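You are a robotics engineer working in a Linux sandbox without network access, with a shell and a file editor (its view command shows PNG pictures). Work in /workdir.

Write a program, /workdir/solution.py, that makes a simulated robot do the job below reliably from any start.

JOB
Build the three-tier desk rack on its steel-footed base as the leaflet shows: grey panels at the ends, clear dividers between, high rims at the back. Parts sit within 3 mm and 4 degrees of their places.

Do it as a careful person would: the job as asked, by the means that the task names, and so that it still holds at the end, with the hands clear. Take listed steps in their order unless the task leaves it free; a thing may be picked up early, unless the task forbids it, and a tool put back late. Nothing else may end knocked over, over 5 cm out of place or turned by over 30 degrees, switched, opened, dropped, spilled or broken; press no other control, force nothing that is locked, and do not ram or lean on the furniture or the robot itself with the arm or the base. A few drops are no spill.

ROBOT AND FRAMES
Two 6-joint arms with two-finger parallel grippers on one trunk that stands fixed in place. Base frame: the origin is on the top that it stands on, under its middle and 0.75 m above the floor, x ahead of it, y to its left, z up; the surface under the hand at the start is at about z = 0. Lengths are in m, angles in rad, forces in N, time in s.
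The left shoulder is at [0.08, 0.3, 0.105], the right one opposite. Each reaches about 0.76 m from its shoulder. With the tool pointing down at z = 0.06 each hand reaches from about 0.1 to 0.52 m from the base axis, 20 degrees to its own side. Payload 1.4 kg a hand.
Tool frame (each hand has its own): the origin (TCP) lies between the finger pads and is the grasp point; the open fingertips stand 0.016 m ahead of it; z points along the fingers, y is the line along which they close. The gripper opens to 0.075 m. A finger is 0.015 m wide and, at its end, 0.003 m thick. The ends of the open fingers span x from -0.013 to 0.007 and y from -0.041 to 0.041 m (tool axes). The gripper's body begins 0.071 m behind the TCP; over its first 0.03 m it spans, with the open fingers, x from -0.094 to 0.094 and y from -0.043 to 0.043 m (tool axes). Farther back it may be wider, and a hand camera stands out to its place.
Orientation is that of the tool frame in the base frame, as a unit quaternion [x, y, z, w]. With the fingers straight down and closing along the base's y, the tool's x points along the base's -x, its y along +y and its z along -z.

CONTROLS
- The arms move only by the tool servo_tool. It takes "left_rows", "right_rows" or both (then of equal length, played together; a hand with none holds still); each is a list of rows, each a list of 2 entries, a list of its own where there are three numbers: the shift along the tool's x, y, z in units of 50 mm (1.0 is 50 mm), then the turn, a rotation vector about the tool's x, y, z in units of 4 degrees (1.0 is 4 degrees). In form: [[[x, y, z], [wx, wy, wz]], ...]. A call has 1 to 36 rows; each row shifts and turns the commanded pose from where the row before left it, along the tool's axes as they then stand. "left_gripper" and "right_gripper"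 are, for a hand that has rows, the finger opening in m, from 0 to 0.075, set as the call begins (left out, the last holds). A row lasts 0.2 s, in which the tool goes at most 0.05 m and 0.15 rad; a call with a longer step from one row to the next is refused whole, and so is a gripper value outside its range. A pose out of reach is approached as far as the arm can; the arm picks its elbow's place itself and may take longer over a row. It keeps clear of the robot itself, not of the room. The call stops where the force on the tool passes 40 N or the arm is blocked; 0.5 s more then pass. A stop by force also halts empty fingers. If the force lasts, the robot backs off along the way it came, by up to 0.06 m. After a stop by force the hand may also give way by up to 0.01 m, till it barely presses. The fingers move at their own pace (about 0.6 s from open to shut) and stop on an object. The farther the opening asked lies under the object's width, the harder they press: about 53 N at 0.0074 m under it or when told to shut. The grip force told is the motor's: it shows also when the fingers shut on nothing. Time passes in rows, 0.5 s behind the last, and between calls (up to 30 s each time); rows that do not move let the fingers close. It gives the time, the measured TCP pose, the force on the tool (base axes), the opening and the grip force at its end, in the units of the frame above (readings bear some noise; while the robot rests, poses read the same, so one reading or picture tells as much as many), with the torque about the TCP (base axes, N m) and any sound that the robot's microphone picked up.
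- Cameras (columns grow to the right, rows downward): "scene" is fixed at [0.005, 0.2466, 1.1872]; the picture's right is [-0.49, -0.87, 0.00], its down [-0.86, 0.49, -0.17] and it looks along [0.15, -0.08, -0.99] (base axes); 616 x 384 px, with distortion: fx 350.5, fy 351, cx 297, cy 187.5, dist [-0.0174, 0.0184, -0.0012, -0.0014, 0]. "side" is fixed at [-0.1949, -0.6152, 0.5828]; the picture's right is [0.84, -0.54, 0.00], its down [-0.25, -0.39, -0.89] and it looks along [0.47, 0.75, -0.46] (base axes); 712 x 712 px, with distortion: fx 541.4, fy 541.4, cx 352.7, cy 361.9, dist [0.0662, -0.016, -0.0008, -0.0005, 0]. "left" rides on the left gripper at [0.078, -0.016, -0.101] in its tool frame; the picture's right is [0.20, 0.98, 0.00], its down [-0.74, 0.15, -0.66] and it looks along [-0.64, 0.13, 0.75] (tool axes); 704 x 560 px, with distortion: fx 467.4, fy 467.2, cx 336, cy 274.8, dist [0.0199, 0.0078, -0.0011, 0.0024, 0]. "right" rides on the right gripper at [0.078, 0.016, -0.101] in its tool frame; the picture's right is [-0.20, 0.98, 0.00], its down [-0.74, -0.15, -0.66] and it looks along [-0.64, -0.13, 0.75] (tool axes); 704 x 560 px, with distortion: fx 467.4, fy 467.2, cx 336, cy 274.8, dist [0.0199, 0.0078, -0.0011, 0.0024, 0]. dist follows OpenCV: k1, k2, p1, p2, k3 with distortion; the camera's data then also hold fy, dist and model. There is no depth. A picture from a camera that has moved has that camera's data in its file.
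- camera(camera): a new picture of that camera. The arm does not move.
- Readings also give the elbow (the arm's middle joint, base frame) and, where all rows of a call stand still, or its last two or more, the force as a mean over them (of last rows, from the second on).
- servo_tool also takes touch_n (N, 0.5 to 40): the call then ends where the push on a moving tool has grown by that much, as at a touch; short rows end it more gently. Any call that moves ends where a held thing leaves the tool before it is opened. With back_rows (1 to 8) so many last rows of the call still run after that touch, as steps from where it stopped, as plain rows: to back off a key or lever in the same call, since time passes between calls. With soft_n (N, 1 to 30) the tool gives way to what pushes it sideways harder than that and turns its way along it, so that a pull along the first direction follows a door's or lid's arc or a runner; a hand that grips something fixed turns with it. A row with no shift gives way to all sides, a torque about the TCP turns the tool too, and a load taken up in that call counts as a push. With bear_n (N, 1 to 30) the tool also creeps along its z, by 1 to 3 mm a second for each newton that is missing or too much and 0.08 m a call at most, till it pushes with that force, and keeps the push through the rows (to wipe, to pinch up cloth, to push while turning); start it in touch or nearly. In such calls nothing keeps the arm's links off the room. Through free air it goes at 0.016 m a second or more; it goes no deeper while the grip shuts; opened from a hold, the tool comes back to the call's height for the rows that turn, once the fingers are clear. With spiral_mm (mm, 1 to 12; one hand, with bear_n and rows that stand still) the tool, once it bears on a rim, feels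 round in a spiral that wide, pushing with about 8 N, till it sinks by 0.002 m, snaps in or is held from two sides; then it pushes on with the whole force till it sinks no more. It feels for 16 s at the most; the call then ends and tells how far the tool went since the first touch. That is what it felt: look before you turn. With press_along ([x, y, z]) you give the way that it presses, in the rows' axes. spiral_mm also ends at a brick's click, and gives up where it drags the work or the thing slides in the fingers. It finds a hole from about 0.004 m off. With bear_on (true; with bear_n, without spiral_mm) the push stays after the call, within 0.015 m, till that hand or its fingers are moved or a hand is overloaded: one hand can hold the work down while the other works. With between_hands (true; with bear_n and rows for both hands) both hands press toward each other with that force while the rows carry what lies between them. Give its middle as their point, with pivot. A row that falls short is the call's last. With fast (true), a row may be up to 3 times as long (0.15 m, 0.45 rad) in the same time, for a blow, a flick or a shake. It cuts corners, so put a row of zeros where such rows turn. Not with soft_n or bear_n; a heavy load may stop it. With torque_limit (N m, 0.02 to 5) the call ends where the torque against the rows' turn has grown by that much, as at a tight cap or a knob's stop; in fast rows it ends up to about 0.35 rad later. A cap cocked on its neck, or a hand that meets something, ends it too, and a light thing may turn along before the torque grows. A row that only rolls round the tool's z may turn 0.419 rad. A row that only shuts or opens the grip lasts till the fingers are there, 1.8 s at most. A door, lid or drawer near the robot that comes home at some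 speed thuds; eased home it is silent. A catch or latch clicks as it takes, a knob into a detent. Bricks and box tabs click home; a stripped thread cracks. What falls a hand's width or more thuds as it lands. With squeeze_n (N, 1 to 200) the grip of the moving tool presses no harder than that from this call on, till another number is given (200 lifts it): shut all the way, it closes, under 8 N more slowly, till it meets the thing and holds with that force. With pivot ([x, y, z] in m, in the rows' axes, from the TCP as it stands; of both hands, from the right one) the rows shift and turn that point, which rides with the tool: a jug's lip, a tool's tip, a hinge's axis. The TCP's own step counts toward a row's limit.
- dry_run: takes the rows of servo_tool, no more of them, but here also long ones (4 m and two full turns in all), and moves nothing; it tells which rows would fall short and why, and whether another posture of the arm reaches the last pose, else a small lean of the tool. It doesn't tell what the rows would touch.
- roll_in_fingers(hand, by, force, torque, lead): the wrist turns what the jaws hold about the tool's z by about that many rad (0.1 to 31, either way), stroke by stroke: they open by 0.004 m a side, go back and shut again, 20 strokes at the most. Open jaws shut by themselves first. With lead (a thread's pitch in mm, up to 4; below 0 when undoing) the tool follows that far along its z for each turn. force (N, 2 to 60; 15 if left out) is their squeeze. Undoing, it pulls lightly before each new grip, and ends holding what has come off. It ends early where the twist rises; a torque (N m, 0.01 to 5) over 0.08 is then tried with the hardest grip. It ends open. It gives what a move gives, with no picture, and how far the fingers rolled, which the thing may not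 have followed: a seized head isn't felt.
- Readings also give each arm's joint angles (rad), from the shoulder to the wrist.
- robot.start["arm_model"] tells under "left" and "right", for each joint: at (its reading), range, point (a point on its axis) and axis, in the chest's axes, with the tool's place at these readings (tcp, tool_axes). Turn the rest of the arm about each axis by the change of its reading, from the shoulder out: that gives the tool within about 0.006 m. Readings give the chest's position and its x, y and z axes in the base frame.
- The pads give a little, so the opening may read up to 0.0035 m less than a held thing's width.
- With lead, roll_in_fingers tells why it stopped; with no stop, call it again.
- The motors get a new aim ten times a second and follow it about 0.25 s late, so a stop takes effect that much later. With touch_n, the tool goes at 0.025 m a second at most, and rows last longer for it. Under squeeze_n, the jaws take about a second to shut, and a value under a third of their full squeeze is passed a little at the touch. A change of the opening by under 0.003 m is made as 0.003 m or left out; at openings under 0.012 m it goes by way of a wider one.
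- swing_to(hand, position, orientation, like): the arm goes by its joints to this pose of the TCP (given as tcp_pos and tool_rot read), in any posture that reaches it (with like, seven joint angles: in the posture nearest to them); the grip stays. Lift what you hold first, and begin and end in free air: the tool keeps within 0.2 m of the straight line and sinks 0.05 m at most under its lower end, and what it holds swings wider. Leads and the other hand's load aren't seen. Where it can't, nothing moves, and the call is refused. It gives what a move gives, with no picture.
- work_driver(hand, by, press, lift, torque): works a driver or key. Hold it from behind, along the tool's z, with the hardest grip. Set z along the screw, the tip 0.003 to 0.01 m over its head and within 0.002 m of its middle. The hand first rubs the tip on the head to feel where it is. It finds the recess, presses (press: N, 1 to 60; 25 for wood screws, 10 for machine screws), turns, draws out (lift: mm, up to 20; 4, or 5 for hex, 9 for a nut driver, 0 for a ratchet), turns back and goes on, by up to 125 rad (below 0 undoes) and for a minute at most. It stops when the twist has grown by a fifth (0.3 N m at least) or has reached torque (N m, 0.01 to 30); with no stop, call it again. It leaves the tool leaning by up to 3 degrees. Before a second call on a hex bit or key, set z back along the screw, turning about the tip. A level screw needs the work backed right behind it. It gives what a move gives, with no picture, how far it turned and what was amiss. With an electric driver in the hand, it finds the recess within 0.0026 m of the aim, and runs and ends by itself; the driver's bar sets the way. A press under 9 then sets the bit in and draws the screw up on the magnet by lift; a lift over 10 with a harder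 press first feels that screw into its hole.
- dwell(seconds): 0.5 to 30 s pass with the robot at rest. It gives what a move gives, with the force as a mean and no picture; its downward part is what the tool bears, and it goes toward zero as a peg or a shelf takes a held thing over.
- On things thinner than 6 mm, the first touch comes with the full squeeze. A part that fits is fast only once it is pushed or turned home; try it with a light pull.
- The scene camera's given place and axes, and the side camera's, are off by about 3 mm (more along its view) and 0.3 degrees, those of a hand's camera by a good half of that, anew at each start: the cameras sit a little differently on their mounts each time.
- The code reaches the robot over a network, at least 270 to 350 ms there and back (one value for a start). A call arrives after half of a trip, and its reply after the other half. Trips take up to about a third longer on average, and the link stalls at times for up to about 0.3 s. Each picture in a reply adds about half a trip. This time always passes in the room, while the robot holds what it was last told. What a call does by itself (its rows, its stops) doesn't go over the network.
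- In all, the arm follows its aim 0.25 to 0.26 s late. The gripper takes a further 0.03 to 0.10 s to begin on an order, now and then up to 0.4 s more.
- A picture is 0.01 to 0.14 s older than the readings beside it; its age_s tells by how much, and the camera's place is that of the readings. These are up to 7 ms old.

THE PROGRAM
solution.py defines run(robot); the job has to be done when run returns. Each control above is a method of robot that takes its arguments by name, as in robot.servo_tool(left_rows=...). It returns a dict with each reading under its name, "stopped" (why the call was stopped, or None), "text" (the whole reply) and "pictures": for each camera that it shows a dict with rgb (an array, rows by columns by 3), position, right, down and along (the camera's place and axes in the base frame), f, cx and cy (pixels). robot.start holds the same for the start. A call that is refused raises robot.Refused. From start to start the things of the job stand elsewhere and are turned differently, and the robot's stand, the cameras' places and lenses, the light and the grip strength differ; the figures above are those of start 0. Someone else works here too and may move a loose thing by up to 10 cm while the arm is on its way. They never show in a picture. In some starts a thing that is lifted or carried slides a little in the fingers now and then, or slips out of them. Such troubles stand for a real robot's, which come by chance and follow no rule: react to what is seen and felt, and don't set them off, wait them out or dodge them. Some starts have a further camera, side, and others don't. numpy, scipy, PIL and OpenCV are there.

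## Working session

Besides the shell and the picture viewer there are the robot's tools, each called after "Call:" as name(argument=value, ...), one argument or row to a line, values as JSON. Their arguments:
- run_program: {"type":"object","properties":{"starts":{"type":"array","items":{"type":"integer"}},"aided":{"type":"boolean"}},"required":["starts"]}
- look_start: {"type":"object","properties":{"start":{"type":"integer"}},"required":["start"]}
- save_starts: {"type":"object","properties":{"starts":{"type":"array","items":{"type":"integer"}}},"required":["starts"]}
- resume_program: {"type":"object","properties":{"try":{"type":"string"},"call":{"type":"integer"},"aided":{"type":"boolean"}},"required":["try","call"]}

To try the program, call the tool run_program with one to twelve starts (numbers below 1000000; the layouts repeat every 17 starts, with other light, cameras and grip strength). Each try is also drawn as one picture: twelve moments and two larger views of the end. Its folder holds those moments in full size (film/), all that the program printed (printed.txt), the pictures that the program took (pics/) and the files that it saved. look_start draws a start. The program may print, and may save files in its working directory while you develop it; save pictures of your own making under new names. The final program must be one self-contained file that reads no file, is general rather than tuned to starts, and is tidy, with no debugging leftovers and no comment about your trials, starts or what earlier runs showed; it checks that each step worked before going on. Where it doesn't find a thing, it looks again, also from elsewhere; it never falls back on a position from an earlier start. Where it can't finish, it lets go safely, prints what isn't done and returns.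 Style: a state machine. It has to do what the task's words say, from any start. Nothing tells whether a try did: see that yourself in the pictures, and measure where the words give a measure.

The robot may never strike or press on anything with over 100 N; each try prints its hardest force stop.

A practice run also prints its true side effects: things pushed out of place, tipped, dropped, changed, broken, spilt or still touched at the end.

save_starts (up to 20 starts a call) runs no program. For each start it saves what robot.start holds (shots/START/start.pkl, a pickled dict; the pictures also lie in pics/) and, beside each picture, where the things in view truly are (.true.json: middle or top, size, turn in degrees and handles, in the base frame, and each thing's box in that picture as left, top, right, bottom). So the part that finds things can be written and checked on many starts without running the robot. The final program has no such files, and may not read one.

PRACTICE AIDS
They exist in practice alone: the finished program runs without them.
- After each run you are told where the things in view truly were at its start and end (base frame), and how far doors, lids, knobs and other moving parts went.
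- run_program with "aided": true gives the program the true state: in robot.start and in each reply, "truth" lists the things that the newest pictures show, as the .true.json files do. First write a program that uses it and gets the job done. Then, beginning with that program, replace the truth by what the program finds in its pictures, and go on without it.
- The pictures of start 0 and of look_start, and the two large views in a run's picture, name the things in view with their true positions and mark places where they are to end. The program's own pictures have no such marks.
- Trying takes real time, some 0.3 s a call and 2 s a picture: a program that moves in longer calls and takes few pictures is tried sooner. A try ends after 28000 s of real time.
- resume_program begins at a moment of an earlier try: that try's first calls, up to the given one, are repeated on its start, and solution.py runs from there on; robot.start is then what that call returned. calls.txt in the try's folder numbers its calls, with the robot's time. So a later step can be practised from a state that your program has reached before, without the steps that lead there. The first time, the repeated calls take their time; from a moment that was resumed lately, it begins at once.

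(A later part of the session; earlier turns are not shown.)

```bash
cd /workdir && cat src/c_vision.py src/d_world.py
```

```text
# ---------------------------------------------------------------- fitting shapes to pictures

EDGE_CONTRAST = 0.035


def camera_pose(data):
    u, _, v = np.linalg.svd(np.transpose([data["right"], data["down"], data["along"]]))
    pose = frame(data["position"])
    pose[:3, :3] = u @ v
    return pose


def blocked(eye, points, boxes, near=0.0, far=0.999, shrink=2e-4):
    """Whether the line from the eye (0) through each point (1) meets a box from near to far."""
    ray = (points - eye)[:, None]
    ray = np.where(abs(ray) < 1e-9, 1e-9, ray)
    a, b = (boxes[:, 0] + shrink - eye) / ray, (boxes[:, 1] - shrink - eye) / ray
    enter, leave = np.minimum(a, b).max(2), np.maximum(a, b).min(2)
    return ((enter < leave) & (enter < far) & (leave > near)).any(1)


class Picture:
    """One picture with its lens; `robot_depth` tells where the robot is in the way."""

    def __init__(self, name, data):
        self.name, self.rgb = name, np.ascontiguousarray(data["rgb"])
        self.focus = np.array([data["f"], data.get("fy", data["f"])], float)
        self.centre = np.array([data["cx"], data["cy"]], float)
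        self.distortion = np.array(data.get("dist", np.zeros(5)), float)
        self.given_pose = camera_pose(data)
        smooth = cv2.GaussianBlur(self.rgb.astype(np.float32), (0, 0), 0.7)
        self.log = cv2.GaussianBlur(np.log(smooth + 15), (0, 0), 0.5)
        self.robot_depth, self.maps = None, None

    def project(self, points):
        x, y = np.moveaxis(points[..., :2] / np.maximum(points[..., 2:], 1e-4), -1, 0)
        k1, k2, p1, p2, k3 = self.distortion
        r = np.minimum(x * x + y * y, 2)
        bent = np.stack([x * k + 2 * p1 * x * y + p2 * (r + 2 * x * x),
                         y * k + p1 * (r + 2 * y * y) + 2 * p2 * x * y], -1)
        return np.clip(bent * self.focus + self.centre, -2e4, 2e4)

    def ray(self, pixel):
        return unit(np.r_[(pixel - self.centre) / self.focus, 1])

    def lookup(self, image, pixels):
        height, width = image.shape[:2]
        return image[np.clip(pixels[..., 1].round(), 0, height - 1).astype(int),
                     np.clip(pixels[..., 0].round(), 0, width - 1).astype(int)]

    def shows(self, points):
        return (points[..., 2] > 0.02) & (
            points[..., 2] < self.lookup(self.robot_depth, self.project(points)))

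    def cover(self, hulls, spheres):
        """Marks the robot, given as convex pieces and balls in the camera's frame."""
        pieces = [(hull[:, 2].min(), self.project(hull), 0) for hull in hulls]
        for ball in spheres[spheres[:, 2] > 0.03]:
            radius = self.focus[0] * ball[3] * norm(ball[:3]) / ball[2] ** 2
            pieces.append((ball[2] - ball[3], self.project(ball[None, :3]), min(radius, 900)))
        depth = np.full(self.rgb.shape[:2], 99, np.float32)
        for near, pixels, radius in sorted(pieces, key=lambda piece: -piece[0]):
            if radius:
                cv2.circle(depth, [int(c) for c in pixels[0]], int(radius), float(near), -1)
            else:
                cv2.fillConvexPoly(depth, cv2.convexHull(np.int32(pixels)), float(near))
        grow = 17 if self.name in SIDES else 7
        depth = cv2.erode(depth, cv2.getStructuringElement(cv2.MORPH_ELLIPSE, (grow, grow)))
        self.robot_depth = np.pad(depth[3:-3, 3:-3], 3)

    def edge_maps(self):
        """Half-size maps of edge strength: 16 directions, then 8 of either sign."""
        if self.maps is None:
            grey = cv2.GaussianBlur(self.log.mean(2), (0, 0), 1)
            gx, gy = cv2.Sobel(grey, -1, 1, 0) / 8, cv2.Sobel(grey, -1, 0, 1) / 8
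            size = np.hypot(gx, gy) + 1e-9
            strength = size ** 2 / (size ** 2 + EDGE_CONTRAST ** 2)
            maps = []
            for angle in np.arange(16) * np.pi / 8:
                match = np.maximum((gx * np.cos(angle) + gy * np.sin(angle)) / size, 0) ** 8
                spread = cv2.dilate(np.float32(strength * match), np.ones((3, 3)))
                maps.append(cv2.GaussianBlur(spread, (0, 0), 1.5))
            maps = np.array(maps)
            maps = np.r_[maps, 0.8 * np.maximum(maps[:8], maps[8:])]
            maps = np.where(self.robot_depth < 0.12, np.float32(0.2), maps)[:, ::2, ::2]
            self.maps = np.pad(maps, ((0, 0), (70, 70), (70, 70)), constant_values=0.2)
        return self.maps


class Outline:
    """The edge points of some shapes that a picture should show, for one pose of them.

    `parts` and `screens` are lists of (shape, pose): the first in the frame that `pose`
    takes to the camera's, the second, which only hide things, in the camera's own.
    """

    def __init__(self, picture, parts, pose, screens):
        self.picture, self.pose = picture, pose
        placed = [(shape, pose @ place) for shape, place in parts]
        columns = []
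        for shape, at in placed:
            eye, seen = inv(at)[:3, 3], carry(at, shape.points)
            a = ((eye - shape.points) * shape.face_a).sum(1) > 0
            b = ((eye - shape.points) * shape.face_b).sum(1) > 0
            i = np.flatnonzero((a | b) & picture.shows(seen))
            for other, there in placed + screens:
                back = inv(there)
                i = i[~blocked(back[:3, 3], carry(back, seen[i]), other.boxes,
                               shrink=2e-4 if there is at else -5e-4)]
            dark = shape.dark[i].copy()
            rim = shape.black[i] & (a ^ b)[i] & ~blocked(eye, shape.points[i], shape.boxes, 1.001, 9)
            dark[rim] = -(shape.face_a + shape.face_b)[i][rim]
            columns.append(np.c_[seen[i], shape.steps[i] @ at[:3, :3].T, dark @ at[:3, :3].T])
        self.points, steps, dark = np.split(np.vstack(columns), 3, axis=1)
        self.pixels = picture.project(self.points)
        along = (picture.project(self.points + 0.1 * steps) - self.pixels) * 10
        self.weight = np.minimum(norm(along, axis=1) / 4, 1.5)
        self.along = unit(along)
        self.normal = self.along[:, ::-1] * [-1, 1]
        toward_dark = picture.project(self.points + 1e-4 * dark) - self.pixels
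        self.polarity = -np.sign((toward_dark * self.normal).sum(1))

    def search(self, spread):
        """For each point: offset to the likeliest edge, its certainty, and the match in place."""
        reach = int(2.5 * spread + 2)
        steps = np.arange(-reach, reach + 1.0)
        grid = (self.pixels[:, None, None] + self.normal[:, None, None] * steps[:, None, None]
                + self.along[:, None, None] * np.array([[-2], [0], [2]]))
        grid = np.float32(grid).reshape(len(grid), -1, 2)
        profile = cv2.remap(self.picture.log, grid, None, cv2.INTER_LINEAR,
                            borderMode=cv2.BORDER_REPLICATE).reshape(len(grid), -1, 3, 3).mean(2)
        slope = (profile[:, 2:] - profile[:, :-2]) / 2
        size = np.sqrt((slope ** 2).mean(2))
        a, b, c = size[:, :-2], size[:, 1:-1], size[:, 2:]
        offset = steps[2:-2] + np.clip((a - c) / 2 / np.minimum(a - 2 * b + c, -1e-9), -0.5, 0.5)
        strength = np.where((b >= a) & (b > c), b * b / (b * b + EDGE_CONTRAST ** 2), 0)
        strength *= np.where(slope.sum(2)[:, 1:-1] * self.polarity[:, None] < 0, 0.15, 1)
        odds = strength ** 2 * np.exp(-0.5 * (offset / spread) ** 2)
        best = np.arange(len(odds)), odds.argmax(1)
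        match = (strength * np.exp(-0.5 * (offset / 1.2) ** 2)).max(1)
        return offset[best], odds[best] / (odds.sum(1) + 0.1), match

    def jacobian(self):
        """Pixels along each normal for a small twist of the shapes."""
        scaled, depth = self.normal * self.picture.focus, self.points[:, 2:]
        rate = np.c_[scaled, -(scaled * self.points[:, :2]).sum(1, keepdims=True) / depth] / depth
        rate = rate @ self.pose[:3, :3]
        return np.c_[rate, np.cross(carry(inv(self.pose), self.points), rate)]

    def best_shift(self, reach):
        """Score and turn of the camera for the best shift of the whole outline."""
        direction = np.round(np.arctan2(*self.normal.T[::-1]) / (np.pi / 8)).astype(int)
        layer = np.where(self.polarity == 0, 16 + direction % 8,
                         (direction + 8 * (self.polarity < 0)) % 16)
        maps, r = self.picture.edge_maps(), int(reach) // 2
        total = np.zeros((2 * r + 1, 2 * r + 1), np.float32)
        cells = np.round(self.pixels / 2).astype(int) + 70
        for (u, v), k, weight in zip(cells[::2], layer[::2], self.weight[::2]):
            total += np.float32(weight) * maps[k, v - r:v + r + 1, u - r:u + r + 1]
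        v, u = np.unravel_index(total.argmax(), total.shape)
        middle = self.pixels.mean(0)
        shifted = middle + 2 * np.array([u - r, v - r])
        turn = np.cross(self.picture.ray(middle), self.picture.ray(shifted))
        return total.max() / (self.weight[::2].sum() + 20), frame(turn=turn)


class Fit:
    """The best pose of some shapes in a picture, given a guess and its covariance."""

    def __init__(self, picture, parts, guess, covariance, screens, rng):
        self.pose, self.score, self.support, self.information = guess, 0.0, 0.0, np.zeros((6, 6))
        self.guess, self.prior = guess, inv(covariance)
        self.outline = lambda pose: Outline(picture, parts, pose, screens)
        first = self.outline(guess)
        self.expected = first.weight.sum()
        if self.expected < 8:
            return
        jacobian = first.jacobian()
        doubt = np.sqrt(np.percentile(((jacobian @ covariance) * jacobian).sum(1), 75))
        starts = [guess]
        if doubt > 2:
            tries = rng.multivariate_normal(np.zeros(6), covariance, int(min(4 + 2 * doubt, 36)))
            starts += self.rough(first, tries, np.clip(3.5 * doubt, 10, 130))
        for start in starts:
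            self.refine(start, (4, 3, 2, 1.5, 1, 1) if doubt > 1.5 else (2, 1.5, 1, 1))

    def found(self):
        return self.score > 0.45 and self.support > 20

    def rough(self, first, tries, reach):
        middle, found = first.points.mean(0), []
        for change in np.vstack([np.zeros(6), tries]):
            pose = self.guess @ untwist(change)
            moved = carry(pose @ inv(self.guess), [middle])[0]
            pose = frame(turn=np.cross(unit(moved), unit(middle))) @ pose
            outline = self.outline(pose)
            if outline.weight.sum() >= 8:
                score, turn = outline.best_shift(reach)
                found.append((score, turn @ pose))
        return [pose for _, pose in sorted(found, key=lambda item: -item[0])[:5]]

    def refine(self, pose, spreads):
        for spread in spreads:
            outline = self.outline(pose)
            if outline.weight.sum() < 8:
                return
            offset, certainty, match = outline.search(spread)
            jacobian = outline.jacobian()
            weighted = jacobian.T * certainty * outline.weight / (1 + spread) ** 2
            information = weighted @ jacobian
            pull = weighted @ offset - self.prior @ twist(inv(self.guess) @ pose)
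            pose = pose @ untwist(np.linalg.solve(information + self.prior, pull))
        change = twist(inv(self.guess) @ pose)
        support = match @ outline.weight
        score = support / (outline.weight.sum() + 5) - 0.004 * change @ self.prior @ change
        if score > self.score:
            self.pose, self.score, self.support, self.information = pose, score, support, information


# ---------------------------------------------------------------- what is believed

class Trouble(Exception):
    """A step did not go as planned."""


class Thing:
    """Something with a pose relative to a parent: another thing, an arm or (None) the room."""

    def __init__(self, world, name, shape, pose, sigma, parent=None):
        self.world, self.name, self.shape = world, name, shape
        self.slot, self.grey = world.enlist(self, 6), None
        self.put(pose, sigma, parent)

    def put(self, pose, sigma, parent=None):
        self.pose, self.parent = pose, parent
        self.world.reset(self.slot, sigma)

    def loosen(self, sigma, pivot=np.eye(4)):
        """Allows for an unseen motion, along and about the axes of a pivot in the thing's frame."""
        self.world.covariance[self.slot, self.slot] += spread_of(sigma, pivot)

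    def corners(self):
        low, high = self.shape.boxes[:, 0].min(0), self.shape.boxes[:, 1].max(0)
        return np.array(list(itertools.product(*zip(low, high))))

    def nudge(self, change):
        self.pose = self.pose @ untwist(change)

    def where(self):
        return self.parent.where() @ self.pose if self.parent else self.pose

    def sensitivity(self):
        """The twist of this thing in the base frame for a change of the filter's state."""
        rates = self.parent.sensitivity() if self.parent else np.zeros((6, self.world.size))
        rates[:, self.slot] = adjoint(self.where())
        return rates

    def move_under(self, parent, sigma):
        """Gives the thing another parent and leaves it where it is."""
        self.put(inv(parent.where()) @ self.where() if parent else self.where(), sigma, parent)

    def family(self):
        return [self] + [member for thing in self.world.things if thing.parent is self
                         for member in thing.family()]


class World:
    """The Kalman filter over all things, cameras and arms."""

    def __init__(self, robot):
        self.robot, self.rng = robot, np.random.default_rng(0)
        self.covariance, self.size, self.members, self.things = np.zeros((0, 0)), 0, [], []
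        self.arms = {side: Arm(self, side) for side in SIDES}
        self.cameras, self.lenses = {}, {}
        for name, data in robot.start["pictures"].items():
            arm = self.arms.get(name)
            pose, sigma = ((arm.mount, sigmas([1.5, 1.5, 2], 0.2)) if arm else
                           (camera_pose(data), sigmas([3, 3, 8], 0.35)))
            self.cameras[name] = Thing(self, name, None, pose, sigma, arm)
            self.lenses[name] = Picture(name, data)

    def enlist(self, member, count):
        self.covariance = np.pad(self.covariance, (0, count))
        self.members.append(member)
        self.size += count
        return slice(self.size - count, self.size)

    def reset(self, slot, sigma):
        self.covariance[slot, :] = self.covariance[:, slot] = 0
        self.covariance[slot, slot] = np.diag(sigma ** 2)

    def narrow(self, rates, sigma):
        """Takes it as known that some function of the errors is small."""
        spread = self.covariance @ rates.T
        self.covariance -= spread @ inv(rates @ spread + sigma ** 2 * np.eye(len(rates))) @ spread.T

    def add(self, *arguments):
        self.things.append(Thing(self, *arguments))
        return self.things[-1]

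    def picture(self, name):
        picture = Picture(name, self.robot.camera(camera=name)["pictures"][name])
        if name in self.arms:
            arm = self.arms[name]
            arm.moved_to(solve_joints(arm.nominal, picture.given_pose @ inv(arm.mount)))
        self.cover(picture, self.cameras[name].where())
        return picture

    def cover(self, picture, eye, alone=False):
        hulls, spheres = [], [POLE_BALLS]
        for side, arm in self.arms.items():
            spheres.append(arm.balls(arm.joints()))
            if side == picture.name:
                back, mirror = inv(self.cameras[side].pose), [1, 1 if side == "left" else -1, 1]
                hulls = [carry(back, hull * mirror) for hull in finger_hulls(arm.width)]
                spheres[-1] = spheres[-1][:6]
        picture.cover(hulls, place_balls(inv(eye), np.vstack(spheres)[:0 if alone else None]))

    def staging(self, eye, things):
        """For an Outline of some things: their shapes, the first one's pose, all other shapes."""
        at = things[0].where()
        parts = [(thing.shape, inv(at) @ thing.where()) for thing in things]
        screens = [(other.shape, inv(eye) @ other.where())
                   for other in self.things if other not in things]
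        return parts, inv(eye) @ at, screens

    def fit(self, picture, things, slack=None):
        """Fits things, as one rigid body with the first, to a picture."""
        camera, lead = self.cameras[picture.name], things[0]
        parts, guess, screens = self.staging(camera.where(), things)
        rates = adjoint(inv(lead.where())) @ (lead.sensitivity() - camera.sensitivity())
        ray = inv(guess)[:3, 3]
        noise = np.diag(sigmas(0.2 + 0.5 * norm(ray), 0.15) ** 2) * len(things)
        noise[:3, :3] += np.outer(ray, ray) * 0.003 ** 2
        if slack is not None:
            noise += spread_of(*slack)
        covariance = rates @ self.covariance @ rates.T + noise
        fit = Fit(picture, parts, guess, covariance, screens, self.rng)
        fit.rates = rates
        return fit

    def accept(self, fit):
        gain = self.covariance @ fit.rates.T @ fit.prior
        change = gain @ twist(inv(fit.guess) @ fit.pose)
        self.covariance -= gain @ (inv(fit.prior) - inv(fit.prior + fit.information)) @ gain.T
        self.covariance = (self.covariance + self.covariance.T) / 2
        for member in self.members:
            member.nudge(change[member.slot])

    def see(self, picture, things, slack=None):
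        """Fits things and learns from it; with slack, (sigma, pivot), they may have shifted."""
        fit = self.fit(picture, things)
        if slack is not None and fit.score < 0.8:
            wide = self.fit(picture, things, slack)
            if wide.found() and wide.score > fit.score + 0.03:
                things[0].loosen(*slack)
                fit = wide
        if fit.found():
            self.accept(fit)
        return fit.found()

    def doubt(self, thing, other):
        """Standard deviations, along a thing's axes, of its corners as seen from another thing."""
        rates = adjoint(inv(thing.where())) @ (thing.sensitivity() - other.sensitivity())
        rates = np.array([adjoint(frame(-corner))[:3] for corner in thing.corners()]) @ rates
        return np.sqrt(((rates @ self.covariance) * rates).sum(2).max(0))
```

```bash
cd /workdir && cat src/e_arm.py src/f_route.py
```

```text
# ---------------------------------------------------------------- moving one arm

WIDE_OPEN = 0.075
PLAY = np.array([0.007, 0.013, 0.0155, 0.0135, 0.011, 0.0105])
BACKLASH = np.array([0.4, 0, 0, 0, 0.1, 0]) * DEG
STIFFNESS = np.array([80, 80, 80, 20, 10, 10])
LINK_MASSES = [(1, 1.2, (0, 0, 0.13)), (2, 1.0, (-0.04, 0, 0.12)), (3, 0.45, (0.02, 0, -0.04)),
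               (4, 0.4, (0, 0, -0.02)), (6, 0.6, (-0.035, 0, -0.085))]
WEIGHTS = {PANEL: (0.06, (0, 0, 0)), SHELF: (0.2, (0, 0.005, 0.02)), BASE: (0.65, (0, 0, 0))}
OFFSET_SIGMA = np.array([2, 2, 3, 3, 3, 3]) * DEG
SAG_SIGMA = np.array([0.01, 0.1, 0.2, 1, 1, 1]) * DEG
SLACK_SIGMA = np.array([0.25, 0.2, 0.2, 0.3, 0.3, 0.3]) * DEG
TYPICAL_JOINTS = np.array([(pan, *rest, 0, 0) for pan in (-0.7, 0.7)
                           for rest in ((0.1, 2, 1.1), (0.9, 1.2, 1))])


def weight_torques(root, joints, masses):
    poses, torque = link_poses(root, joints), np.zeros(6)
    for link, mass, centre in masses:
        point = carry(poses[link], [centre])[0]
        for j in range(min(link + 1, 6)):
            moment = np.cross(point - poses[j][:3, 3], -9.8 * mass * Z)
            torque[j] += moment @ poses[j][:3, :3] @ AXES[j]
    return torque


class Arm:
    """One arm. Its true joint angles are the read ones plus an offset, a sag under weight, a
    backlash and a slack that changes as it moves; the read ones trail the aim by some play."""

    def __init__(self, world, side):
        self.world, self.side, self.nominal, start = world, side, ROOTS[side], world.robot.start
        self.root = Thing(world, "root", None, self.nominal, sigmas(6, 1))
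        self.slot, self.errors = world.enlist(self, 18), np.zeros(18)
        world.reset(self.slot, np.r_[OFFSET_SIGMA, SAG_SIGMA, SLACK_SIGMA])
        self.play, self.load = PLAY.copy(), None
        self.bias, self.way, self.lag = np.zeros((3, 6))
        for self.read in TYPICAL_JOINTS:
            world.narrow((adjoint(frame(-self.where()[:3, 3])) @ self.sensitivity())[:3], 0.025)
        tool = frame(start[f"{side}_tcp_pos"],
                     Rotation.from_quat(start[f"{side}_tool_rot"]).as_rotvec())
        self.mount = inv(tool) @ camera_pose(start["pictures"][side])
        self.read = solve_joints(self.nominal, tool)
        self.width, self.opening = start[f"{side}_width"], WIDE_OPEN
        self.aim, self.adrift = self.read.copy(), True

    @property
    def other(self):
        return next(arm for arm in self.world.arms.values() if arm is not self)

    def payload(self):
        if self.load is None:
            return []
        mass, centre = WEIGHTS[self.load.shape]
        return [(6, mass, carry(self.load.pose, [centre])[0])]

    def error_terms(self, joints):
        sag = np.diag(weight_torques(self.nominal, joints, LINK_MASSES + self.payload()))
        return np.c_[np.eye(6), sag, np.eye(6)]

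    def joints(self):
        return self.read + self.lag + self.error_terms(self.read) @ self.errors

    def tool(self, joints):
        return tool_pose(self.root.pose, joints)

    def solve(self, tool):
        return solve_joints(self.root.pose, tool)

    def leeway(self, joints):
        """How far true joint angles are from the nearest limit."""
        read = joints - (self.joints() - self.read)
        return np.minimum(read - USEFUL_LOW, HIGH - read).min(-1)

    def where(self):
        return self.tool(self.joints())

    def sensitivity(self):
        rates = self.root.sensitivity()
        rates[:, self.slot] = (joint_twists(self.root.pose, self.joints())
                               @ self.error_terms(self.read))
        return rates

    def nudge(self, change):
        self.errors += change

    def balls(self, joints, opening=None):
        hand = hand_balls(self.mount, self.width if opening is None else opening)
        return np.concatenate([place_balls(pose, local) for pose, local in
                               zip(link_poses(self.root.pose, joints), LINK_BALLS + [hand])], -2)

    def moved_to(self, read):
        """Takes a new reading; the farther the arm went, the less is known of its slack."""
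        step = abs(read - self.read)
        kept = np.exp(-np.minimum(step, 0.02) * 10 - norm(step) * 2)
        slack, covariance = slice(self.slot.start + 12, self.slot.stop), self.world.covariance
        covariance[slack, :] *= kept[:, None]
        covariance[:, slack] *= kept
        covariance[slack, slack] += np.diag((1 - kept ** 2) * SLACK_SIGMA ** 2)
        self.errors[12:] *= kept
        self.lag = np.clip(self.lag - (read - self.read), -BACKLASH, BACKLASH)
        self.read = read

    def take(self, reply, passed=()):
        angles = np.array(reply[f"{self.side}_joint angles"])[[0, 1, 3, 4, 5, 6]]
        self.width = reply[f"{self.side}_width"]
        stopped = reply["stopped"] or "out of reach" in reply["text"]
        for read in () if stopped else passed:
            self.moved_to(read)
        self.moved_to((angles - [0, 0, 0, 0, np.pi / 2, 0]) * READ_SIGN[self.side])
        if stopped:
            self.aim, self.adrift = self.read.copy(), True
            raise Trouble(f"the {self.side} arm stopped: {reply['stopped'] or 'out of reach'}")

    def send(self, aims, rest=1, passed=()):
        """Plays joint aims as rows of the tool, and some still rows after them."""
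        rows, last = [], tool_pose(self.nominal, self.aim)
        if self.adrift:
            self.anchor()
        for aim in aims:
            aim = np.clip(aim, LOW + 0.012, HIGH - 0.012)
            step = twist(inv(last) @ tool_pose(self.nominal, aim))
            count = int(max(norm(step[:3]) / 0.045, norm(step[3:]) / 0.14)) + 1
            for pose in tool_pose(self.nominal, np.linspace(self.aim, aim, count + 1)[1:]):
                step, last = twist(inv(last) @ pose), pose
                rows.append([(step[:3] / 0.05).tolist(), (step[3:] / (4 * DEG)).tolist()])
            self.aim = aim
        rows += [[[0, 0, 0], [0, 0, 0]]] * rest
        for i in range(0, len(rows), 36):
            reply = self.world.robot.servo_tool(**{f"{self.side}_rows": rows[i:i + 36],
                                                   f"{self.side}_gripper": self.opening})
            self.take(reply, passed if i + 36 >= len(rows) else ())

    def anchor(self):
        """Makes the robot's commanded pose known again."""
        pose = tool_pose(self.nominal, self.aim)
        self.adrift, self.way, self.bias = False, np.zeros(6), np.zeros(6)
        try:
            self.take(self.world.robot.swing_to(
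                hand=self.side, position=pose[:3, 3].tolist(),
                orientation=Rotation.from_matrix(pose[:3, :3]).as_quat().tolist()))
        except self.world.robot.Refused:
            self.adrift = True

    def follow(self, path, rest=1, learn=True):
        """Moves through true joint angles, taking up the play wherever a joint turns back."""
        aims, reads, last, way, lag = [], [], self.read + self.lag, self.way, self.lag
        for joints in path:
            link = joints - self.error_terms(joints) @ self.errors
            moves = abs(link - last) > 0.0012
            self.way = np.where(moves, np.sign(link - last), self.way)
            last, lag = np.where(moves, link, last), np.where(moves, -self.way * BACKLASH, lag)
            droop = weight_torques(self.nominal, joints, self.payload()) / STIFFNESS
            reads.append(link - lag)
            aims.append(link - lag - droop + self.bias + self.way * self.play)
        small = norm(reads[-1] - self.read) < 0.1
        self.send(aims, rest, () if small else reads[:-3])
        if learn:
            miss = np.clip(reads[-1] - self.read, -0.03, 0.03) * (0.9 if small else 0.5)
            share = 0.5 * (small & (way * self.way < 0))
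            self.play = np.clip(self.play + share * miss * self.way, 0.004, 0.025)
            self.bias = np.clip(self.bias + (1 - share) * miss, -0.06, 0.06)

    def line(self, goal, step=0.01):
        """Joint angles along the straight way from where the tool is to a pose."""
        start = self.where()
        change = twist(inv(start) @ goal)
        count = int(max(norm(change[:3]), 0.25 * norm(change[3:])) / step) + 1
        path = self.solve(start @ untwist(np.outer(np.arange(1, count + 1) / count, change)))
        if self.leeway(path).min() < -0.05:
            raise Trouble(f"the {self.side} arm cannot reach")
        return path

    def settle(self, goal, within=0.001, tries=4, step=0.01):
        """Goes straight to a pose, and corrects till the readings agree."""
        for _ in range(tries):
            self.follow(self.line(goal, step))
            miss = twist(inv(self.where()) @ goal)
            if max(norm(miss[:3]), 0.12 * norm(miss[3:])) < within:
                break

    def set_fingers(self, opening, rows=3):
        self.opening = opening
        self.send([], rows)


# ---------------------------------------------------------------- keeping clear

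MARGIN = 0.025
JOINT_COST = np.array([1.5, 1.5, 1.2, 0.8, 0.8, 0.6])
TRAY_BALLS = np.vstack([balls((-0.14, y, z), (0.14, y, z), 0.013, 14) for y, z in
                        ((-0.041, 0.013), (0, 0.013), (0.041, 0.013), (0.041, 0.037))])
LOAD_BALLS = {
    PANEL: np.vstack([balls((0, -0.042, z), (0, 0.042, z), 0.005, 7) for z in (-0.045, 0, 0.045)]
                     + [balls((0, y, -0.03), (0, y, 0.03), 0.005, 5) for y in (-0.042, 0.042)]),
    SHELF: TRAY_BALLS,
    BASE: TRAY_BALLS * [1.03, 1.1, 1.2, 1] - [0, 0, 0.01, 0],
}
FOOT_PLATES = np.array([[(0.02, y - 0.105, 0), (0.1, y + 0.105, 0.008)] for y in (-0.3, 0.3)])
LOOKOUT = np.array([0, -0.6, 1.65, 1.35, -0.2, 1.7])
MIRROR = {"left": np.ones(6), "right": np.array([-1, 1, 1, 1, -1, -1])}


def ball_gaps(first, second):
    first, second = np.float32(first), np.float32(second)
    apart = first[..., :, None, :3] - second[..., None, :, :3]
    apart = np.sqrt(np.einsum("...i,...i", apart, apart))
    return (apart - first[..., :, None, 3] - second[..., None, :, 3]).min((-1, -2))


def box_gaps(spheres, solids):
    """Least gap between each set of balls and solids, given as (boxes, pose)."""
    gap = np.ones(spheres.shape[:-2])
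    centres, radii = np.float32(spheres[..., :3]), np.float32(spheres[..., 3])
    for boxes, pose in solids:
        local = carry(np.float32(inv(pose)), centres)
        for low, high in np.float32(boxes):
            out = np.maximum(np.maximum(low - local, local - high), 0)
            gap = np.minimum(gap, (np.sqrt(np.einsum("...i,...i", out, out)) - radii).min(-1))
    return gap


def table_points(world):
    """Points that surely lie over the table: the arms' feet and the corners of the things."""
    corners = [carry(thing.where(), thing.corners()) for thing in world.things]
    return np.vstack(corners + [FOOT_PLATES.reshape(-1, 3) * [1, 0.85, 1]])[:, :2]


def surroundings(world, without=()):
    """Solids to keep clear of: the things, the arms' feet, and walls round the work area."""
    across = table_points(world)[:, 1]
    walls = np.array([[(0.7, -2, -1), (2, 2, 2)], [(-2, max(0.66, across.max() + 0.15), -1), (2, 2, 2)],
                      [(-2, -2, -1), (2, min(-0.66, across.min() - 0.15), 2)]])
    return [(np.r_[walls, FOOT_PLATES], np.eye(4))] + [
        (thing.shape.boxes + 0.008 * (thing.shape is LEAFLET) * np.array([[-1], [1]]), thing.where())
        for thing in world.things if thing not in without]


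def clearance(arm, joints, solids, opening, load=None, others=POLE_BALLS[:6]):
    """Least gap from an arm and its load, (shape, pose in the hand), to anything else."""
    spheres = arm.balls(joints, opening)
    trunk, hand = spheres[..., :8, :], spheres[..., LINK_COUNT - 6:, :]
    if load:
        held = place_balls(arm.tool(joints) @ load[1], LOAD_BALLS[load[0]])
        hand, spheres = np.concatenate([hand, held], -2), np.concatenate([spheres, held], -2)
    free = spheres[..., 3:, :]
    return np.min([box_gaps(free, solids), (hand[..., 2] - hand[..., 3]).min(-1),
                   ball_gaps(hand[..., ::2, :], trunk), ball_gaps(free[..., ::2, :], others)], 0)


def coarse_balls(arm, joints):
    spheres = arm.balls(joints)
    return np.vstack([spheres[:LINK_COUNT], spheres[LINK_COUNT::3] + [0, 0, 0, 0.006]])


def present_clearance(arm):
    """A function that gives an arm's clearance among things as they stand now."""
    solids = surroundings(arm.world, [arm.load])
    others = np.vstack([POLE_BALLS, coarse_balls(arm.other, arm.other.joints())])
    load = arm.load and (arm.load.shape, arm.load.pose)
    return lambda joints: clearance(arm, joints, solids, max(arm.width, arm.opening), load, others)


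def stopovers(arm, start, goal, rise, tilt, count=400):
    """Random joint angles near the way between two postures, up to so much higher."""
    rng = arm.world.rng
    share = np.clip(rng.uniform(-0.5, 1.5, (count, 1)), 0, 1)
    joints = start + (goal - start) * share
    if tilt > 0.5:
        joints += rng.normal(0, tilt / 2, (count, 6)) * rng.random((count, 1))
    tools = arm.tool(joints)
    size = rng.random((count, 1)) ** 2 * (0.3 + rise * 3)
    turn = size * rng.normal(0, [tilt, tilt, 1], (count, 3))
    shift = size * rng.normal(0, [0.16, 0.16, 0], (count, 3)) + rise * rng.random((count, 1)) * Z
    moved = frame(turn=turn) @ tools
    moved[:, :3, 3] = tools[:, :3, 3] + shift
    return arm.solve(moved)


def route(arm, start, goal, gaps, low=False):
    """Corners of a clear way through joint space, from a roadmap that is checked as needed."""
    ends = np.array([start, goal])
    end_gaps, end_points = gaps(ends), arm.tool(ends)[:, :3, 3]

    def clear(joints, margin):
        away = norm(arm.tool(joints)[:, None, :3, 3] - end_points, axis=-1)
        return gaps(joints) > np.minimum(margin, (end_gaps - 0.003 + 0.15 * away).min(1))

    def passable(i, j):
        count = int(norm((nodes[i] - nodes[j]) * JOINT_COST) / 0.04) + 3
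        return clear(np.linspace(nodes[i], nodes[j], count), margin).all()

    stages = [(0.12, 0.4, MARGIN), (0.2, 0.8, MARGIN), (0.2, 0.8, 0.6 * MARGIN)]
    for rise, tilt, margin in [(0.01, 0, 0.012), (0.06, 0.1, 0.015)] * low + stages:
        nodes = ends
        if passable(0, 1):
            return ends
        nodes = stopovers(arm, start, goal, rise, tilt)
        nodes = nodes[arm.leeway(nodes) > 0.04]
        nodes = np.vstack([ends, nodes[clear(nodes, margin + 0.002)][:130]])
        cost = norm((nodes[:, None] - nodes) * JOINT_COST, axis=-1) ** 1.3 + 0.15
        cost[0, 1] = cost[1, 0] = 0
        checked = set()
        for _ in range(120):
            total, before = dijkstra(cost, indices=0, return_predecessors=True)
            if np.isinf(total[1]):
                break
            chain = [1]
            while chain[0] != 0:
                chain.insert(0, before[chain[0]])
            for i, j in zip(chain, chain[1:]):
                if (i, j) not in checked and not passable(i, j):
                    cost[i, j] = cost[j, i] = 0
                    break
                checked.add((i, j))
            else:
                i = 0
                while i < len(chain) - 2:
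                    if passable(chain[i], chain[i + 2]):
                        del chain[i + 1]
                    else:
                        i += 1
                return nodes[chain]
    return None


def lookout(arm, pan):
    """A raised posture; the pan counts outward."""
    return (LOOKOUT + [pan, 0, 0, 0, 0, 0]) * MIRROR[arm.side]


def travel(arm, goal, make_room=True):
    """Moves an arm to true joint angles by a clear way; the other arm yields if it has to."""
    low = arm.load is not None and arm.load.shape is BASE
    near = ball_gaps(coarse_balls(arm, goal), coarse_balls(arm.other, arm.other.joints())) < 0.04
    corners = None if near else route(arm, arm.joints(), goal, present_clearance(arm), low)
    if corners is None and make_room:
        travel(arm.other, lookout(arm.other, 0.5), False)
        corners = route(arm, arm.joints(), goal, present_clearance(arm), low)
    if corners is None:
        raise Trouble(f"no clear way for the {arm.side} arm")
    path = []
    for a, b in zip(corners, corners[1:]):
        count = int(abs((b - a) * JOINT_COST).max() / (0.08 if arm.load else 0.14)) + 2
        share = np.arange(1, count + 1)[:, None] / count
        path += list(a + (b - a) * (share - 0.11 * np.sin(2 * np.pi * share)))
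    arm.follow(path, rest=2)


# ---------------------------------------------------------------- where to look from

def blur_of(world, picture, eye, thing):
    """How far off a thing's corners might still be after a picture from that pose."""
    outline = Outline(picture, *world.staging(eye, [thing]))
    jacobian = outline.jacobian()
    covariance = inv(jacobian.T * outline.weight @ jacobian / 4 + np.diag(sigmas(4, 3) ** -2.0))
    rates = [adjoint(frame(-corner))[:3] for corner in thing.corners()]
    return np.sqrt(np.mean([np.trace(rate @ covariance @ rate.T) for rate in rates]))


def viewpoint(arm, things, avoid=None, count=12000):
    """Joint angles from which an arm's camera measures the things best, and their cost."""
    world, rng = arm.world, arm.world.rng
    points = np.vstack([carry(thing.where(), thing.corners()) for thing in things])
    aside = frame(turn=np.c_[rng.uniform(0.1, 0.35, count), rng.uniform(-0.2, 0.2, count),
                             np.zeros(count)])
    eyes = (frame(points.mean(0)) @ about(Z, rng.uniform(-np.pi, np.pi, count))
            @ about(X, -rng.uniform(95, 175, count) * DEG) @ about(Z, rng.normal(np.pi, 0.9, count))
            @ frame(-np.outer(rng.uniform(0.22, 0.6, count), Z)) @ inv(aside))
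    joints = arm.solve(eyes @ inv(arm.mount))
    lens, now = world.lenses[arm.side], arm.joints()
    world.cover(lens, world.cameras[arm.side].where(), alone=True)
    good = np.flatnonzero(arm.leeway(joints) > 0.1)
    seen = carry(inv(eyes[good]), points)
    inside = (lens.lookup(lens.robot_depth, lens.project(seen)) > 0.15).mean(1)
    effort = norm((joints[good] - now) * JOINT_COST, axis=1)
    good = good[np.argsort(seen[..., 2].mean(1) - inside + 0.04 * effort)[:300]]
    choices = np.vstack([now, joints[good]])
    choices = choices[present_clearance(arm)(choices) > MARGIN + 0.01]
    if avoid is not None:
        choices = choices[ball_gaps(arm.balls(choices)[:, ::2], avoid) > 2 * MARGIN]
    best = None, np.inf
    for choice in np.r_[choices[:8], choices[8::4][:14]]:
        eye = arm.tool(choice) @ arm.mount
        world.cover(lens, eye)
        cost = np.mean([blur_of(world, lens, eye, thing) for thing in things])
        cost *= 0.8 if (choice == now).all() else 1 + 0.06 * norm((choice - now) * JOINT_COST)
        best = min(best, (choice, cost), key=lambda item: item[1])
    return best
```

```bash
cd /workdir && cat src/g_plan.py src/i_machine.py
```

```text
# ---------------------------------------------------------------- choosing grips and places

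def pinches(point, turn, leans, back=0.0):
    """Grips on an upright plate, from either side, with the fingers leaning in its plane."""
    return np.array([frame(point, (turn + flip) * Z) @ frame(-back * np.sin(lean * DEG) * X, -lean * DEG * Y)
                     @ DOWN for lean in leans for flip in (0, np.pi)])


def lean_of(grips):
    return np.arccos(-grips[..., 2, 2])


PANEL_GRIPS = pinches((0, 0, 0.026), np.pi / 2, range(-20, 61, 10), 0.034)
RIM_GRIPS = np.r_[pinches((0, 0.049, 0.0465), 0, (-20, -10, 0, 10, 20, 30, 36, 42)),
                  pinches((0, 0.049, 0.045), 0, (48, 55), 0.058)]
END_GRIPS = np.concatenate([pinches((x, 0, 0.046), np.pi / 2, (0, 20, 40)) for x in (-0.1478, 0.1478)])
GRIPS = {PANEL: PANEL_GRIPS, SHELF: np.r_[RIM_GRIPS, END_GRIPS], BASE: RIM_GRIPS[:12]}
HANDICAPS = {shape: 0.03 * lean_of(grips) + np.minimum(2 * abs(grips[:, 0, 3]), 0.12)
             for shape, grips in GRIPS.items()}
RACK_OUTLINE = np.array([[(-0.15, -0.052, -0.3), (0.15, 0.052, 0.05)],
                         [(-0.128, -0.046, 0), (0.128, 0.046, 0.11)]])
HALF_TURN = about(Z, np.pi)
OPENING = 0.028
HOVER = 0.036
AMPLE, ENOUGH = 0.3, 0.14


class Move:
    """One arm takes a thing by a grip and sets it at a place on a support (None: the table)."""

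    def __init__(self, thing, arm, grip, place, support, quality):
        self.thing, self.arm, self.grip = thing, arm, grip
        self.place, self.support, self.quality = place, support, quality

    def target(self):
        return self.support.where() @ self.place if self.support else self.place

    def misses(self):
        """How far the thing's corners are from their places, along its axes."""
        corners = self.thing.corners()
        return carry(inv(self.target()) @ self.thing.where(), corners) - corners


def ease(arm, shape, poses, solids=None, trays=None):
    """For each pose of a part and each grip: the leeway of the joints at it and over it, and
    with solids also the room for the arm, as a number on the same scale. `trays` are the
    poses of racks that are yet to be built under the part."""
    tools = poses[..., None, :, :] @ GRIPS[shape]
    joints, above = arm.solve(tools), arm.solve(lift(tools, HOVER))
    quality = np.minimum(np.minimum(arm.leeway(joints), arm.leeway(above)), AMPLE)
    if shape is SHELF:
        quality[..., len(RIM_GRIPS):] -= 9 * (poses[..., 2, 3:] > 0.05)
    near = quality > 0
    if solids is not None and near.any():
        gaps = clearance(arm, joints[near], solids, OPENING)
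        if trays is not None:
            frames = np.broadcast_to(inv(trays)[..., None, :, :], tools.shape)[near]
            links = arm.balls(joints[near])[:, :LINK_COUNT]
            links[..., :3] = carry(frames, links[..., :3])
            gaps = np.minimum(gaps, box_gaps(links, [(RACK_OUTLINE, np.eye(4))]) - 0.008)
        quality[near] = np.minimum(quality[near], 35 * (gaps - 0.001))
    return np.maximum(quality, -1) - HANDICAPS[shape]


def eases(world, shape, *arguments):
    """The same for both arms, along the last but one axis."""
    quality = np.stack([ease(arm, shape, *arguments) for arm in world.arms.values()], -2)
    if shape is PANEL:
        quality = np.maximum(quality[..., ::2], quality[..., 1::2]).repeat(2, -1)
    return quality


def best(quality):
    return quality.max((-1, -2))


def pick_eases(world, thing):
    return eases(world, thing.shape, thing.where(), surroundings(world, [thing]))


def move_for(world, thing, quality, place, support=None):
    """The move with the best of the arms and grips."""
    side, index = np.unravel_index(quality.argmax(), quality.shape)
    move = Move(thing, world.arms[SIDES[side]], GRIPS[thing.shape][index], place, support,
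                quality.max())
    if thing.shape is PANEL:
        solids, flips = surroundings(world, [thing]), [np.eye(4), HALF_TURN]
        pair = slice(index // 2 * 2, index // 2 * 2 + 2)
        at_pick, at_place = ease(move.arm, PANEL, np.array([thing.where(), move.target()]), solids)[:, pair]
        move.grip = PANEL_GRIPS[pair][at_pick.argmax()]
        move.place = place @ flips[at_pick.argmax() ^ at_place.argmax()]
    return move


def free_places(world, thing, count, gone=(), around=None):
    """Random poses for a tray on the table, clear of everything else; and their gaps."""
    rng, points = world.rng, table_points(world)
    if around is None:
        spots = np.c_[rng.uniform(points.min(0), points.max(0), (10 * count, 2)),
                      rng.uniform(-np.pi, np.pi, 10 * count)]
    else:
        spots = np.c_[around[:, :2, 3], heading(around)][rng.integers(len(around), size=3 * count)]
        spots += rng.normal(0, [0.012, 0.012, 0.1], spots.shape)
    height = np.full(len(spots), -thing.corners()[0, 2])
    poses = frame(np.c_[spots[:, :2], height], np.outer(spots[:, 2], Z)) if count else np.zeros((0, 4, 4))
    hull = ConvexHull(points).equations
    outside = carry(poses, thing.corners()[::2])[..., :2] @ hull[:, :2].T + hull[:, 2]
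    poses = poses[outside.max((1, 2)) < 0.01]
    spheres = place_balls(poses, LOAD_BALLS[BASE][:42])
    trunks = np.vstack([POLE_BALLS[:1]] + [np.r_[root[:2, 3], 0.02, 0.05] for root in ROOTS.values()])
    gaps = np.minimum(box_gaps(spheres, surroundings(world, [thing, *gone])), ball_gaps(spheres, trunks))
    return poses[gaps > 0.016][:count], gaps[gaps > 0.016][:count]


def apart(first, second):
    """For two stacks of poses: whether trays there would leave room between them."""
    spine = balls((-0.11, 0, 0), (0.11, 0, 0), 0.082, 4)
    return ball_gaps(place_balls(first, spine)[:, None], place_balls(second, spine)) > 0


def toil(thing, poses):
    """A small cost for taking a tray far, or turning it far."""
    now = thing.where()
    return (0.25 * norm(poses[:, :2, 3] - now[:2, 3], axis=1)
            + 0.015 * abs(wrap(heading(poses) - heading(now))))


def matching(quality, greys, ends):
    """Given quality[..., panel, seat]: the best worst case, and who goes where in it."""
    worst, pairs = np.full(quality.shape[:-2], AMPLE), []
    for kind in (True, False):
        panels, seats = np.flatnonzero(np.equal(greys, kind)), np.flatnonzero(np.equal(ends, kind))
        orders = np.array(list(itertools.permutations(panels, len(seats))), int)
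        if len(seats):
            chosen = quality[..., orders, seats]
            merit = chosen.min(-1) + 0.01 * chosen.mean(-1)
            worst = np.minimum(worst, merit.max(-1))
            pairs += list(zip(np.moveaxis(orders[merit.argmax(-1)], -1, 0), seats))
    return worst, pairs


class Sites:
    """Rates poses for the base by how well the arms would reach all parts of the rack."""

    def __init__(self, world, base, shelves, panels):
        self.world, self.base, self.greys = world, base, [panel.grey for panel in panels]
        self.panel_picks = np.array([pick_eases(world, panel) for panel in panels])
        self.base_pick, self.solids = pick_eases(world, base), surroundings(world, [base])
        self.supply = {}
        for (i, shelf), tier in itertools.product(enumerate(shelves), (0, 1)):
            gone = [base] + shelves * tier
            poses, _ = free_places(world, shelf, 600, gone)
            pick = pick_eases(world, shelf)
            there = eases(world, SHELF, poses, surroundings(world, gone + [shelf]))
            there = np.minimum(best(np.minimum(pick, there))[:, None, None], there)
            useful = np.unique(np.argsort(-there, 0)[:6])
            self.supply[i, tier] = pick, poses[useful], np.float32(there[useful])

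    def rate(self, poses, solids):
        tiers = np.array([np.eye(4), NEXT_TIER, NEXT_TIER @ NEXT_TIER])
        seats = (tiers[:2, None] @ SEATS).reshape(6, 4, 4)
        trays = poses[:, None] @ tiers[:2]
        at_seats = eases(self.world, PANEL, poses[:, None] @ seats, solids, trays.repeat(3, 1))
        at_tiers = eases(self.world, SHELF, trays @ NEXT_TIER, solids, trays)
        panels, _ = matching(best(np.minimum(self.panel_picks[:, None], at_seats[:, None])),
                             self.greys, [True, False, True] * 2)
        merit = {}
        for (i, tier), (pick, places, there) in self.supply.items():
            staged = np.where(apart(poses, places)[..., None, None], there, -9).max(1)
            merit[i, tier] = np.maximum(best(np.minimum(pick, at_tiers[:, tier])),
                                        best(np.minimum(staged, at_tiers[:, tier])) - 0.04)
        shelves = np.array([[merit[0, 0], merit[1, 1]], [merit[1, 0], merit[0, 1]]])
        steps = np.concatenate([shelves, np.array([[panels]] * 2)], 1)
        sight = np.max([norm(poses[:, :2, 3] - root[:2, 3], axis=1) for root in ROOTS.values()], 0)
        return (steps.min(1) + 0.8 * steps.mean(1)).max(0) - 0.4 * np.maximum(sight - 0.55, 0)

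    def reach(self, poses, solids):
        return np.minimum(self.base_pick, eases(self.world, BASE, poses, solids))

    def rate_moved(self, poses, gaps, solids):
        return (self.rate(poses, solids) - toil(self.base, poses) - 2 * np.maximum(0.035 - gaps, 0)
                - 2 * np.maximum(0.15 - best(self.reach(poses, solids)), 0))

    def move(self, least_gain):
        """The move to a better site, or None if the base stands well enough."""
        poses, gaps = free_places(self.world, self.base, 5000)
        for solids, keep, count in ((None, 200, 0), (self.solids, 14, 200), (self.solids, 4, 100),
                                    (self.solids, 1, 0)):
            merits = self.rate_moved(poses, gaps, solids)
            order = np.argsort(-merits)
            cells = np.c_[poses[order, :2, 3] / 0.03, heading(poses[order]) / 0.25].round()
            leaders = order[np.sort(np.unique(cells, axis=0, return_index=True)[1])[:keep]]
            more, more_gaps = free_places(self.world, self.base, count, around=poses[leaders])
            poses, gaps = np.r_[poses[leaders], more], np.r_[gaps[leaders], more_gaps]
        if merits.max() < self.rate(self.base.where()[None], self.solids)[0] + least_gain:
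            return None
        return move_for(self.world, self.base, self.reach(poses[0], self.solids), poses[0])


def next_panel(world, panels, tray, free_seats, more_tiers):
    """The move for one of a tray's free seats that leaves good moves for all later ones."""
    seats = np.array([SEATS[i] for i in free_seats] + list(NEXT_TIER @ SEATS) * more_tiers)
    ends = [i != 1 for i in free_seats] + [True, False, True] * more_tiers
    picks = np.array([pick_eases(world, panel) for panel in panels])
    quality = np.minimum(picks[:, None], eases(world, PANEL, tray.where() @ seats, surroundings(world)))
    _, pairs = matching(best(quality), [panel.grey for panel in panels], ends)
    i, j = min((pair for pair in pairs if pair[1] < len(free_seats)),
               key=lambda pair: quality[pair].max())
    return move_for(world, panels[i], quality[i, j], seats[j], tray)


def next_shelf(world, shelves, tray):
    """The move that sets a shelf on the rack, or first somewhere better for taking it."""
    tiers = np.array([NEXT_TIER, NEXT_TIER @ NEXT_TIER])[:len(shelves)]
    at_tiers = eases(world, SHELF, tray.where() @ tiers, surroundings(world))
    picks = np.array([pick_eases(world, shelf) for shelf in shelves])
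    direct = best(np.minimum(picks[:, None], at_tiers))
    good = min(ENOUGH, best(at_tiers[0]) - 0.03)
    merit = (direct[:, 0] > good) + direct[:, 0] + (direct[::-1, -1] > good) * (len(shelves) - 1)
    i = merit.argmax()
    if direct[i, 0] > good:
        return move_for(world, shelves[i], np.minimum(picks[i], at_tiers[0]), NEXT_TIER, tray)
    poses, gaps = free_places(world, shelves[i], 4000)
    for solids in (None, surroundings(world, [shelves[i]])):
        there = eases(world, SHELF, poses, solids)
        first, second = np.minimum(picks[i], there), np.minimum(there, at_tiers[0])
        merit = (np.minimum(best(first), best(second)) - 0.4 * toil(shelves[i], poses)
                 - 3 * np.maximum(0.04 - gaps, 0))
        leaders = np.argsort(-merit)[:150]
        poses, gaps, first = poses[leaders], gaps[leaders], first[leaders]
    return move_for(world, shelves[i], first[0], poses[0])


# ---------------------------------------------------------------- the job

NUDGE = sigmas([10, 10, 0], [0, 0, 3])
SLIDE = sigmas([3, 0.1, 3], [0.7, 4, 0.3])
ENTRY = {PANEL: 0.0157, SHELF: 0.01}
MOST_SETBACKS = 3


def hover(arm, tool):
    """Joint angles over a pose of the tool, as high as the arm gets with ease."""
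    joints = arm.solve(lift(tool, np.linspace(0.07, HOVER, 5)))
    gaps = present_clearance(arm)(joints)
    return joints[(np.minimum(arm.leeway(joints), 0.1) + 5 * np.minimum(gaps, 0.02)).argmax()]


def rise(arm):
    arm.follow(arm.line(arm.tool(hover(arm, arm.where())), 0.006), learn=False)


class Builder:
    """The state machine: each state is a method that returns the next one, or None at the end."""

    def __init__(self, robot):
        self.world = World(robot)
        self.base, self.holder, self.shelves, self.panels = None, None, [], []
        self.move, self.sited, self.tries, self.setbacks = None, False, 0, 0

    def work(self):
        state = self.survey
        while state:
            try:
                state = state()
            except (Trouble, self.world.robot.Refused) as trouble:
                print(f"Setback in {state.__name__}: {trouble}")
                self.setbacks += 1
                state = self.recover if self.setbacks < MOST_SETBACKS else None

    def rack(self):
        """The trays that are in place, from the base up."""
        return [thing for thing in self.base.family() if thing.shape is not PANEL]

    def free_seats(self, tray):
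        taken = [panel.pose[0, 3] for panel in self.panels if panel.parent is tray]
        return [i for i, seat in enumerate(SEATS) if all(abs(x - seat[0, 3]) > 0.03 for x in taken)]

    def slack(self, thing):
        """How a thing may have shifted unseen."""
        if isinstance(thing.parent, Arm):
            return SLIDE, inv(thing.pose)
        return (NUDGE if thing.parent is None else sigmas(2, 2)), np.eye(4)

    def look(self, name, *wanted):
        """Takes a picture and learns from it; tells for each wanted thing whether it is there."""
        picture = self.world.picture(name)
        for thing in self.world.things:
            if thing.parent is None and (thing not in wanted or thing.family()[1:]):
                self.world.see(picture, thing.family())
        return [self.world.see(picture, [thing], self.slack(thing)) for thing in wanted]

    def watch(self, arm, *things):
        """Takes an arm to where its camera sees the things well; tells whether it could."""
        joints, _ = viewpoint(arm, things)
        if joints is not None and norm(joints - arm.joints()) > 0.01:
            travel(arm, joints, make_room=arm.other.load is None)
        return joints is not None

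    # ------------------------------------------------------------ states

    def choose(self):
        """Picks the next move in the leaflet's order."""
        world, rack = self.world, self.rack()
        panels = [panel for panel in self.panels if panel not in self.base.family()]
        shelves = [shelf for shelf in self.shelves if shelf not in rack]
        if not shelves:
            return self.inspect
        if not self.sited:
            self.move = Sites(world, self.base, shelves, panels).move(0.03)
            self.sited = self.move is None
        if self.sited and self.free_seats(rack[-1]):
            self.move = next_panel(world, panels, rack[-1], self.free_seats(rack[-1]), len(shelves) - 1)
        elif self.sited:
            self.move = next_shelf(world, shelves, rack[-1])
        if self.move.quality < -0.05:
            raise Trouble(f"no arm reaches for the {self.move.thing.name}")
        return self.approach

    def approach(self):
        """Brings the open fingers over the thing, looking ever closer."""
        thing, arm, grip = self.move.thing, self.move.arm, self.move.grip
        arm.opening = OPENING
        if self.world.doubt(thing, arm).max() > 0.005 and self.watch(arm, thing):
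            self.look(arm.side, thing)
        travel(arm, hover(arm, thing.where() @ grip))
        for height in (HOVER, HOVER - 0.012, 0):
            if not all(self.look(arm.side, thing)) and height:
                raise Trouble(f"the {thing.name} is not where it was")
            arm.settle(lift(thing.where() @ grip, height), 0.0015)
        return self.grasp

    def grasp(self):
        thing, arm, grip = self.move.thing, self.move.arm, self.move.grip
        arm.set_fingers(0, 5)
        if not 0.003 < arm.width < 0.009:
            raise Trouble(f"the fingers missed the {thing.name}")
        shift = twist(inv(arm.where()) @ thing.where() @ grip) * [1, 0, 1, 0, 1, 0]
        thing.put(untwist(shift) @ inv(grip), sigmas(0.2, 0.1), arm)
        thing.loosen(sigmas([1.5, 0.3, 1.5], [1, 1, 0.5]), grip)
        arm.load, self.tries = thing, 0
        return self.carry

    def carry(self):
        """Lifts the thing, checks how it hangs, and brings it over its place."""
        move, thing, arm = self.move, self.move.thing, self.move.arm
        rise(arm)
        if not all(self.look(arm.side, thing)):
            print("not seen in hand")
        target = move.target()
        if thing.shape is PANEL:
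            target = move.support.where() @ frame(-0.01 * Y) @ move.place
        travel(arm, hover(arm, target @ inv(thing.pose)))
        thing.loosen(0.15 * SLIDE, inv(thing.pose))
        return self.align if move.support else self.seat

    def align(self):
        """Lines the thing up just over its slots, with the other hand's camera if need be."""
        move, thing, arm = self.move, self.move.thing, self.move.arm
        self.look(arm.side, move.support, thing)
        cameras = [arm.side]
        if self.tries or self.world.doubt(thing, move.support)[:2].max() > 0.0008 or thing.shape is SHELF:
            if self.watch(arm.other, move.support, thing):
                cameras.append(arm.other.side)
                self.look(arm.other.side, move.support, thing)
        for height in [HOVER] + [ENTRY[thing.shape] + 0.005] * 4:
            arm.settle(lift(move.target(), height) @ inv(thing.pose), 0.0007)
            for camera in cameras:
                self.look(camera, move.support, thing)
            if height < HOVER and abs(move.misses()[:, :2]).max() < 0.001:
                break
        return self.seat

    def seat(self):
        """Sets the thing down, with a light push."""
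        move, thing, arm = self.move, self.move.thing, self.move.arm
        if not move.support:
            self.look(arm.side, thing)
            arm.settle(lift(move.target(), 0.01) @ inv(thing.pose), 0.002)
        arm.follow(arm.line(lift(move.target(), -0.005) @ inv(thing.pose), 0.003), 2, learn=False)
        thing.loosen(0.3 * SLIDE, inv(thing.pose))
        if move.support:
            self.look(arm.side, move.support, thing)
            self.look(arm.other.side, move.support, thing)
            if move.misses()[:, 2].max() > 0.004:
                self.tries += 1
                if self.tries < 3:
                    return self.carry
        return self.release

    def release(self):
        move, thing, arm = self.move, self.move.thing, self.move.arm
        thing.move_under(move.support, sigmas(1.5, 1))
        arm.load, arm.bias = None, np.zeros(6)
        arm.follow([arm.joints()], learn=False)
        arm.set_fingers(OPENING)
        rise(arm)
        return self.check

    def check(self):
        """Looks whether the thing has stayed where it was put."""
        move, thing, arm = self.move, self.move.thing, self.move.arm
        self.sited = True
        if not self.look(arm.side, move.support or thing, thing)[-1]:
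            raise Trouble(f"the {thing.name} is not where it was put")
        return self.choose

    def inspect(self):
        for arm in self.world.arms.values():
            travel(arm, lookout(arm, 0.3))
        print("The rack is built.")

    def recover(self):
        return None


def run(robot):
    Builder(robot).work()
```

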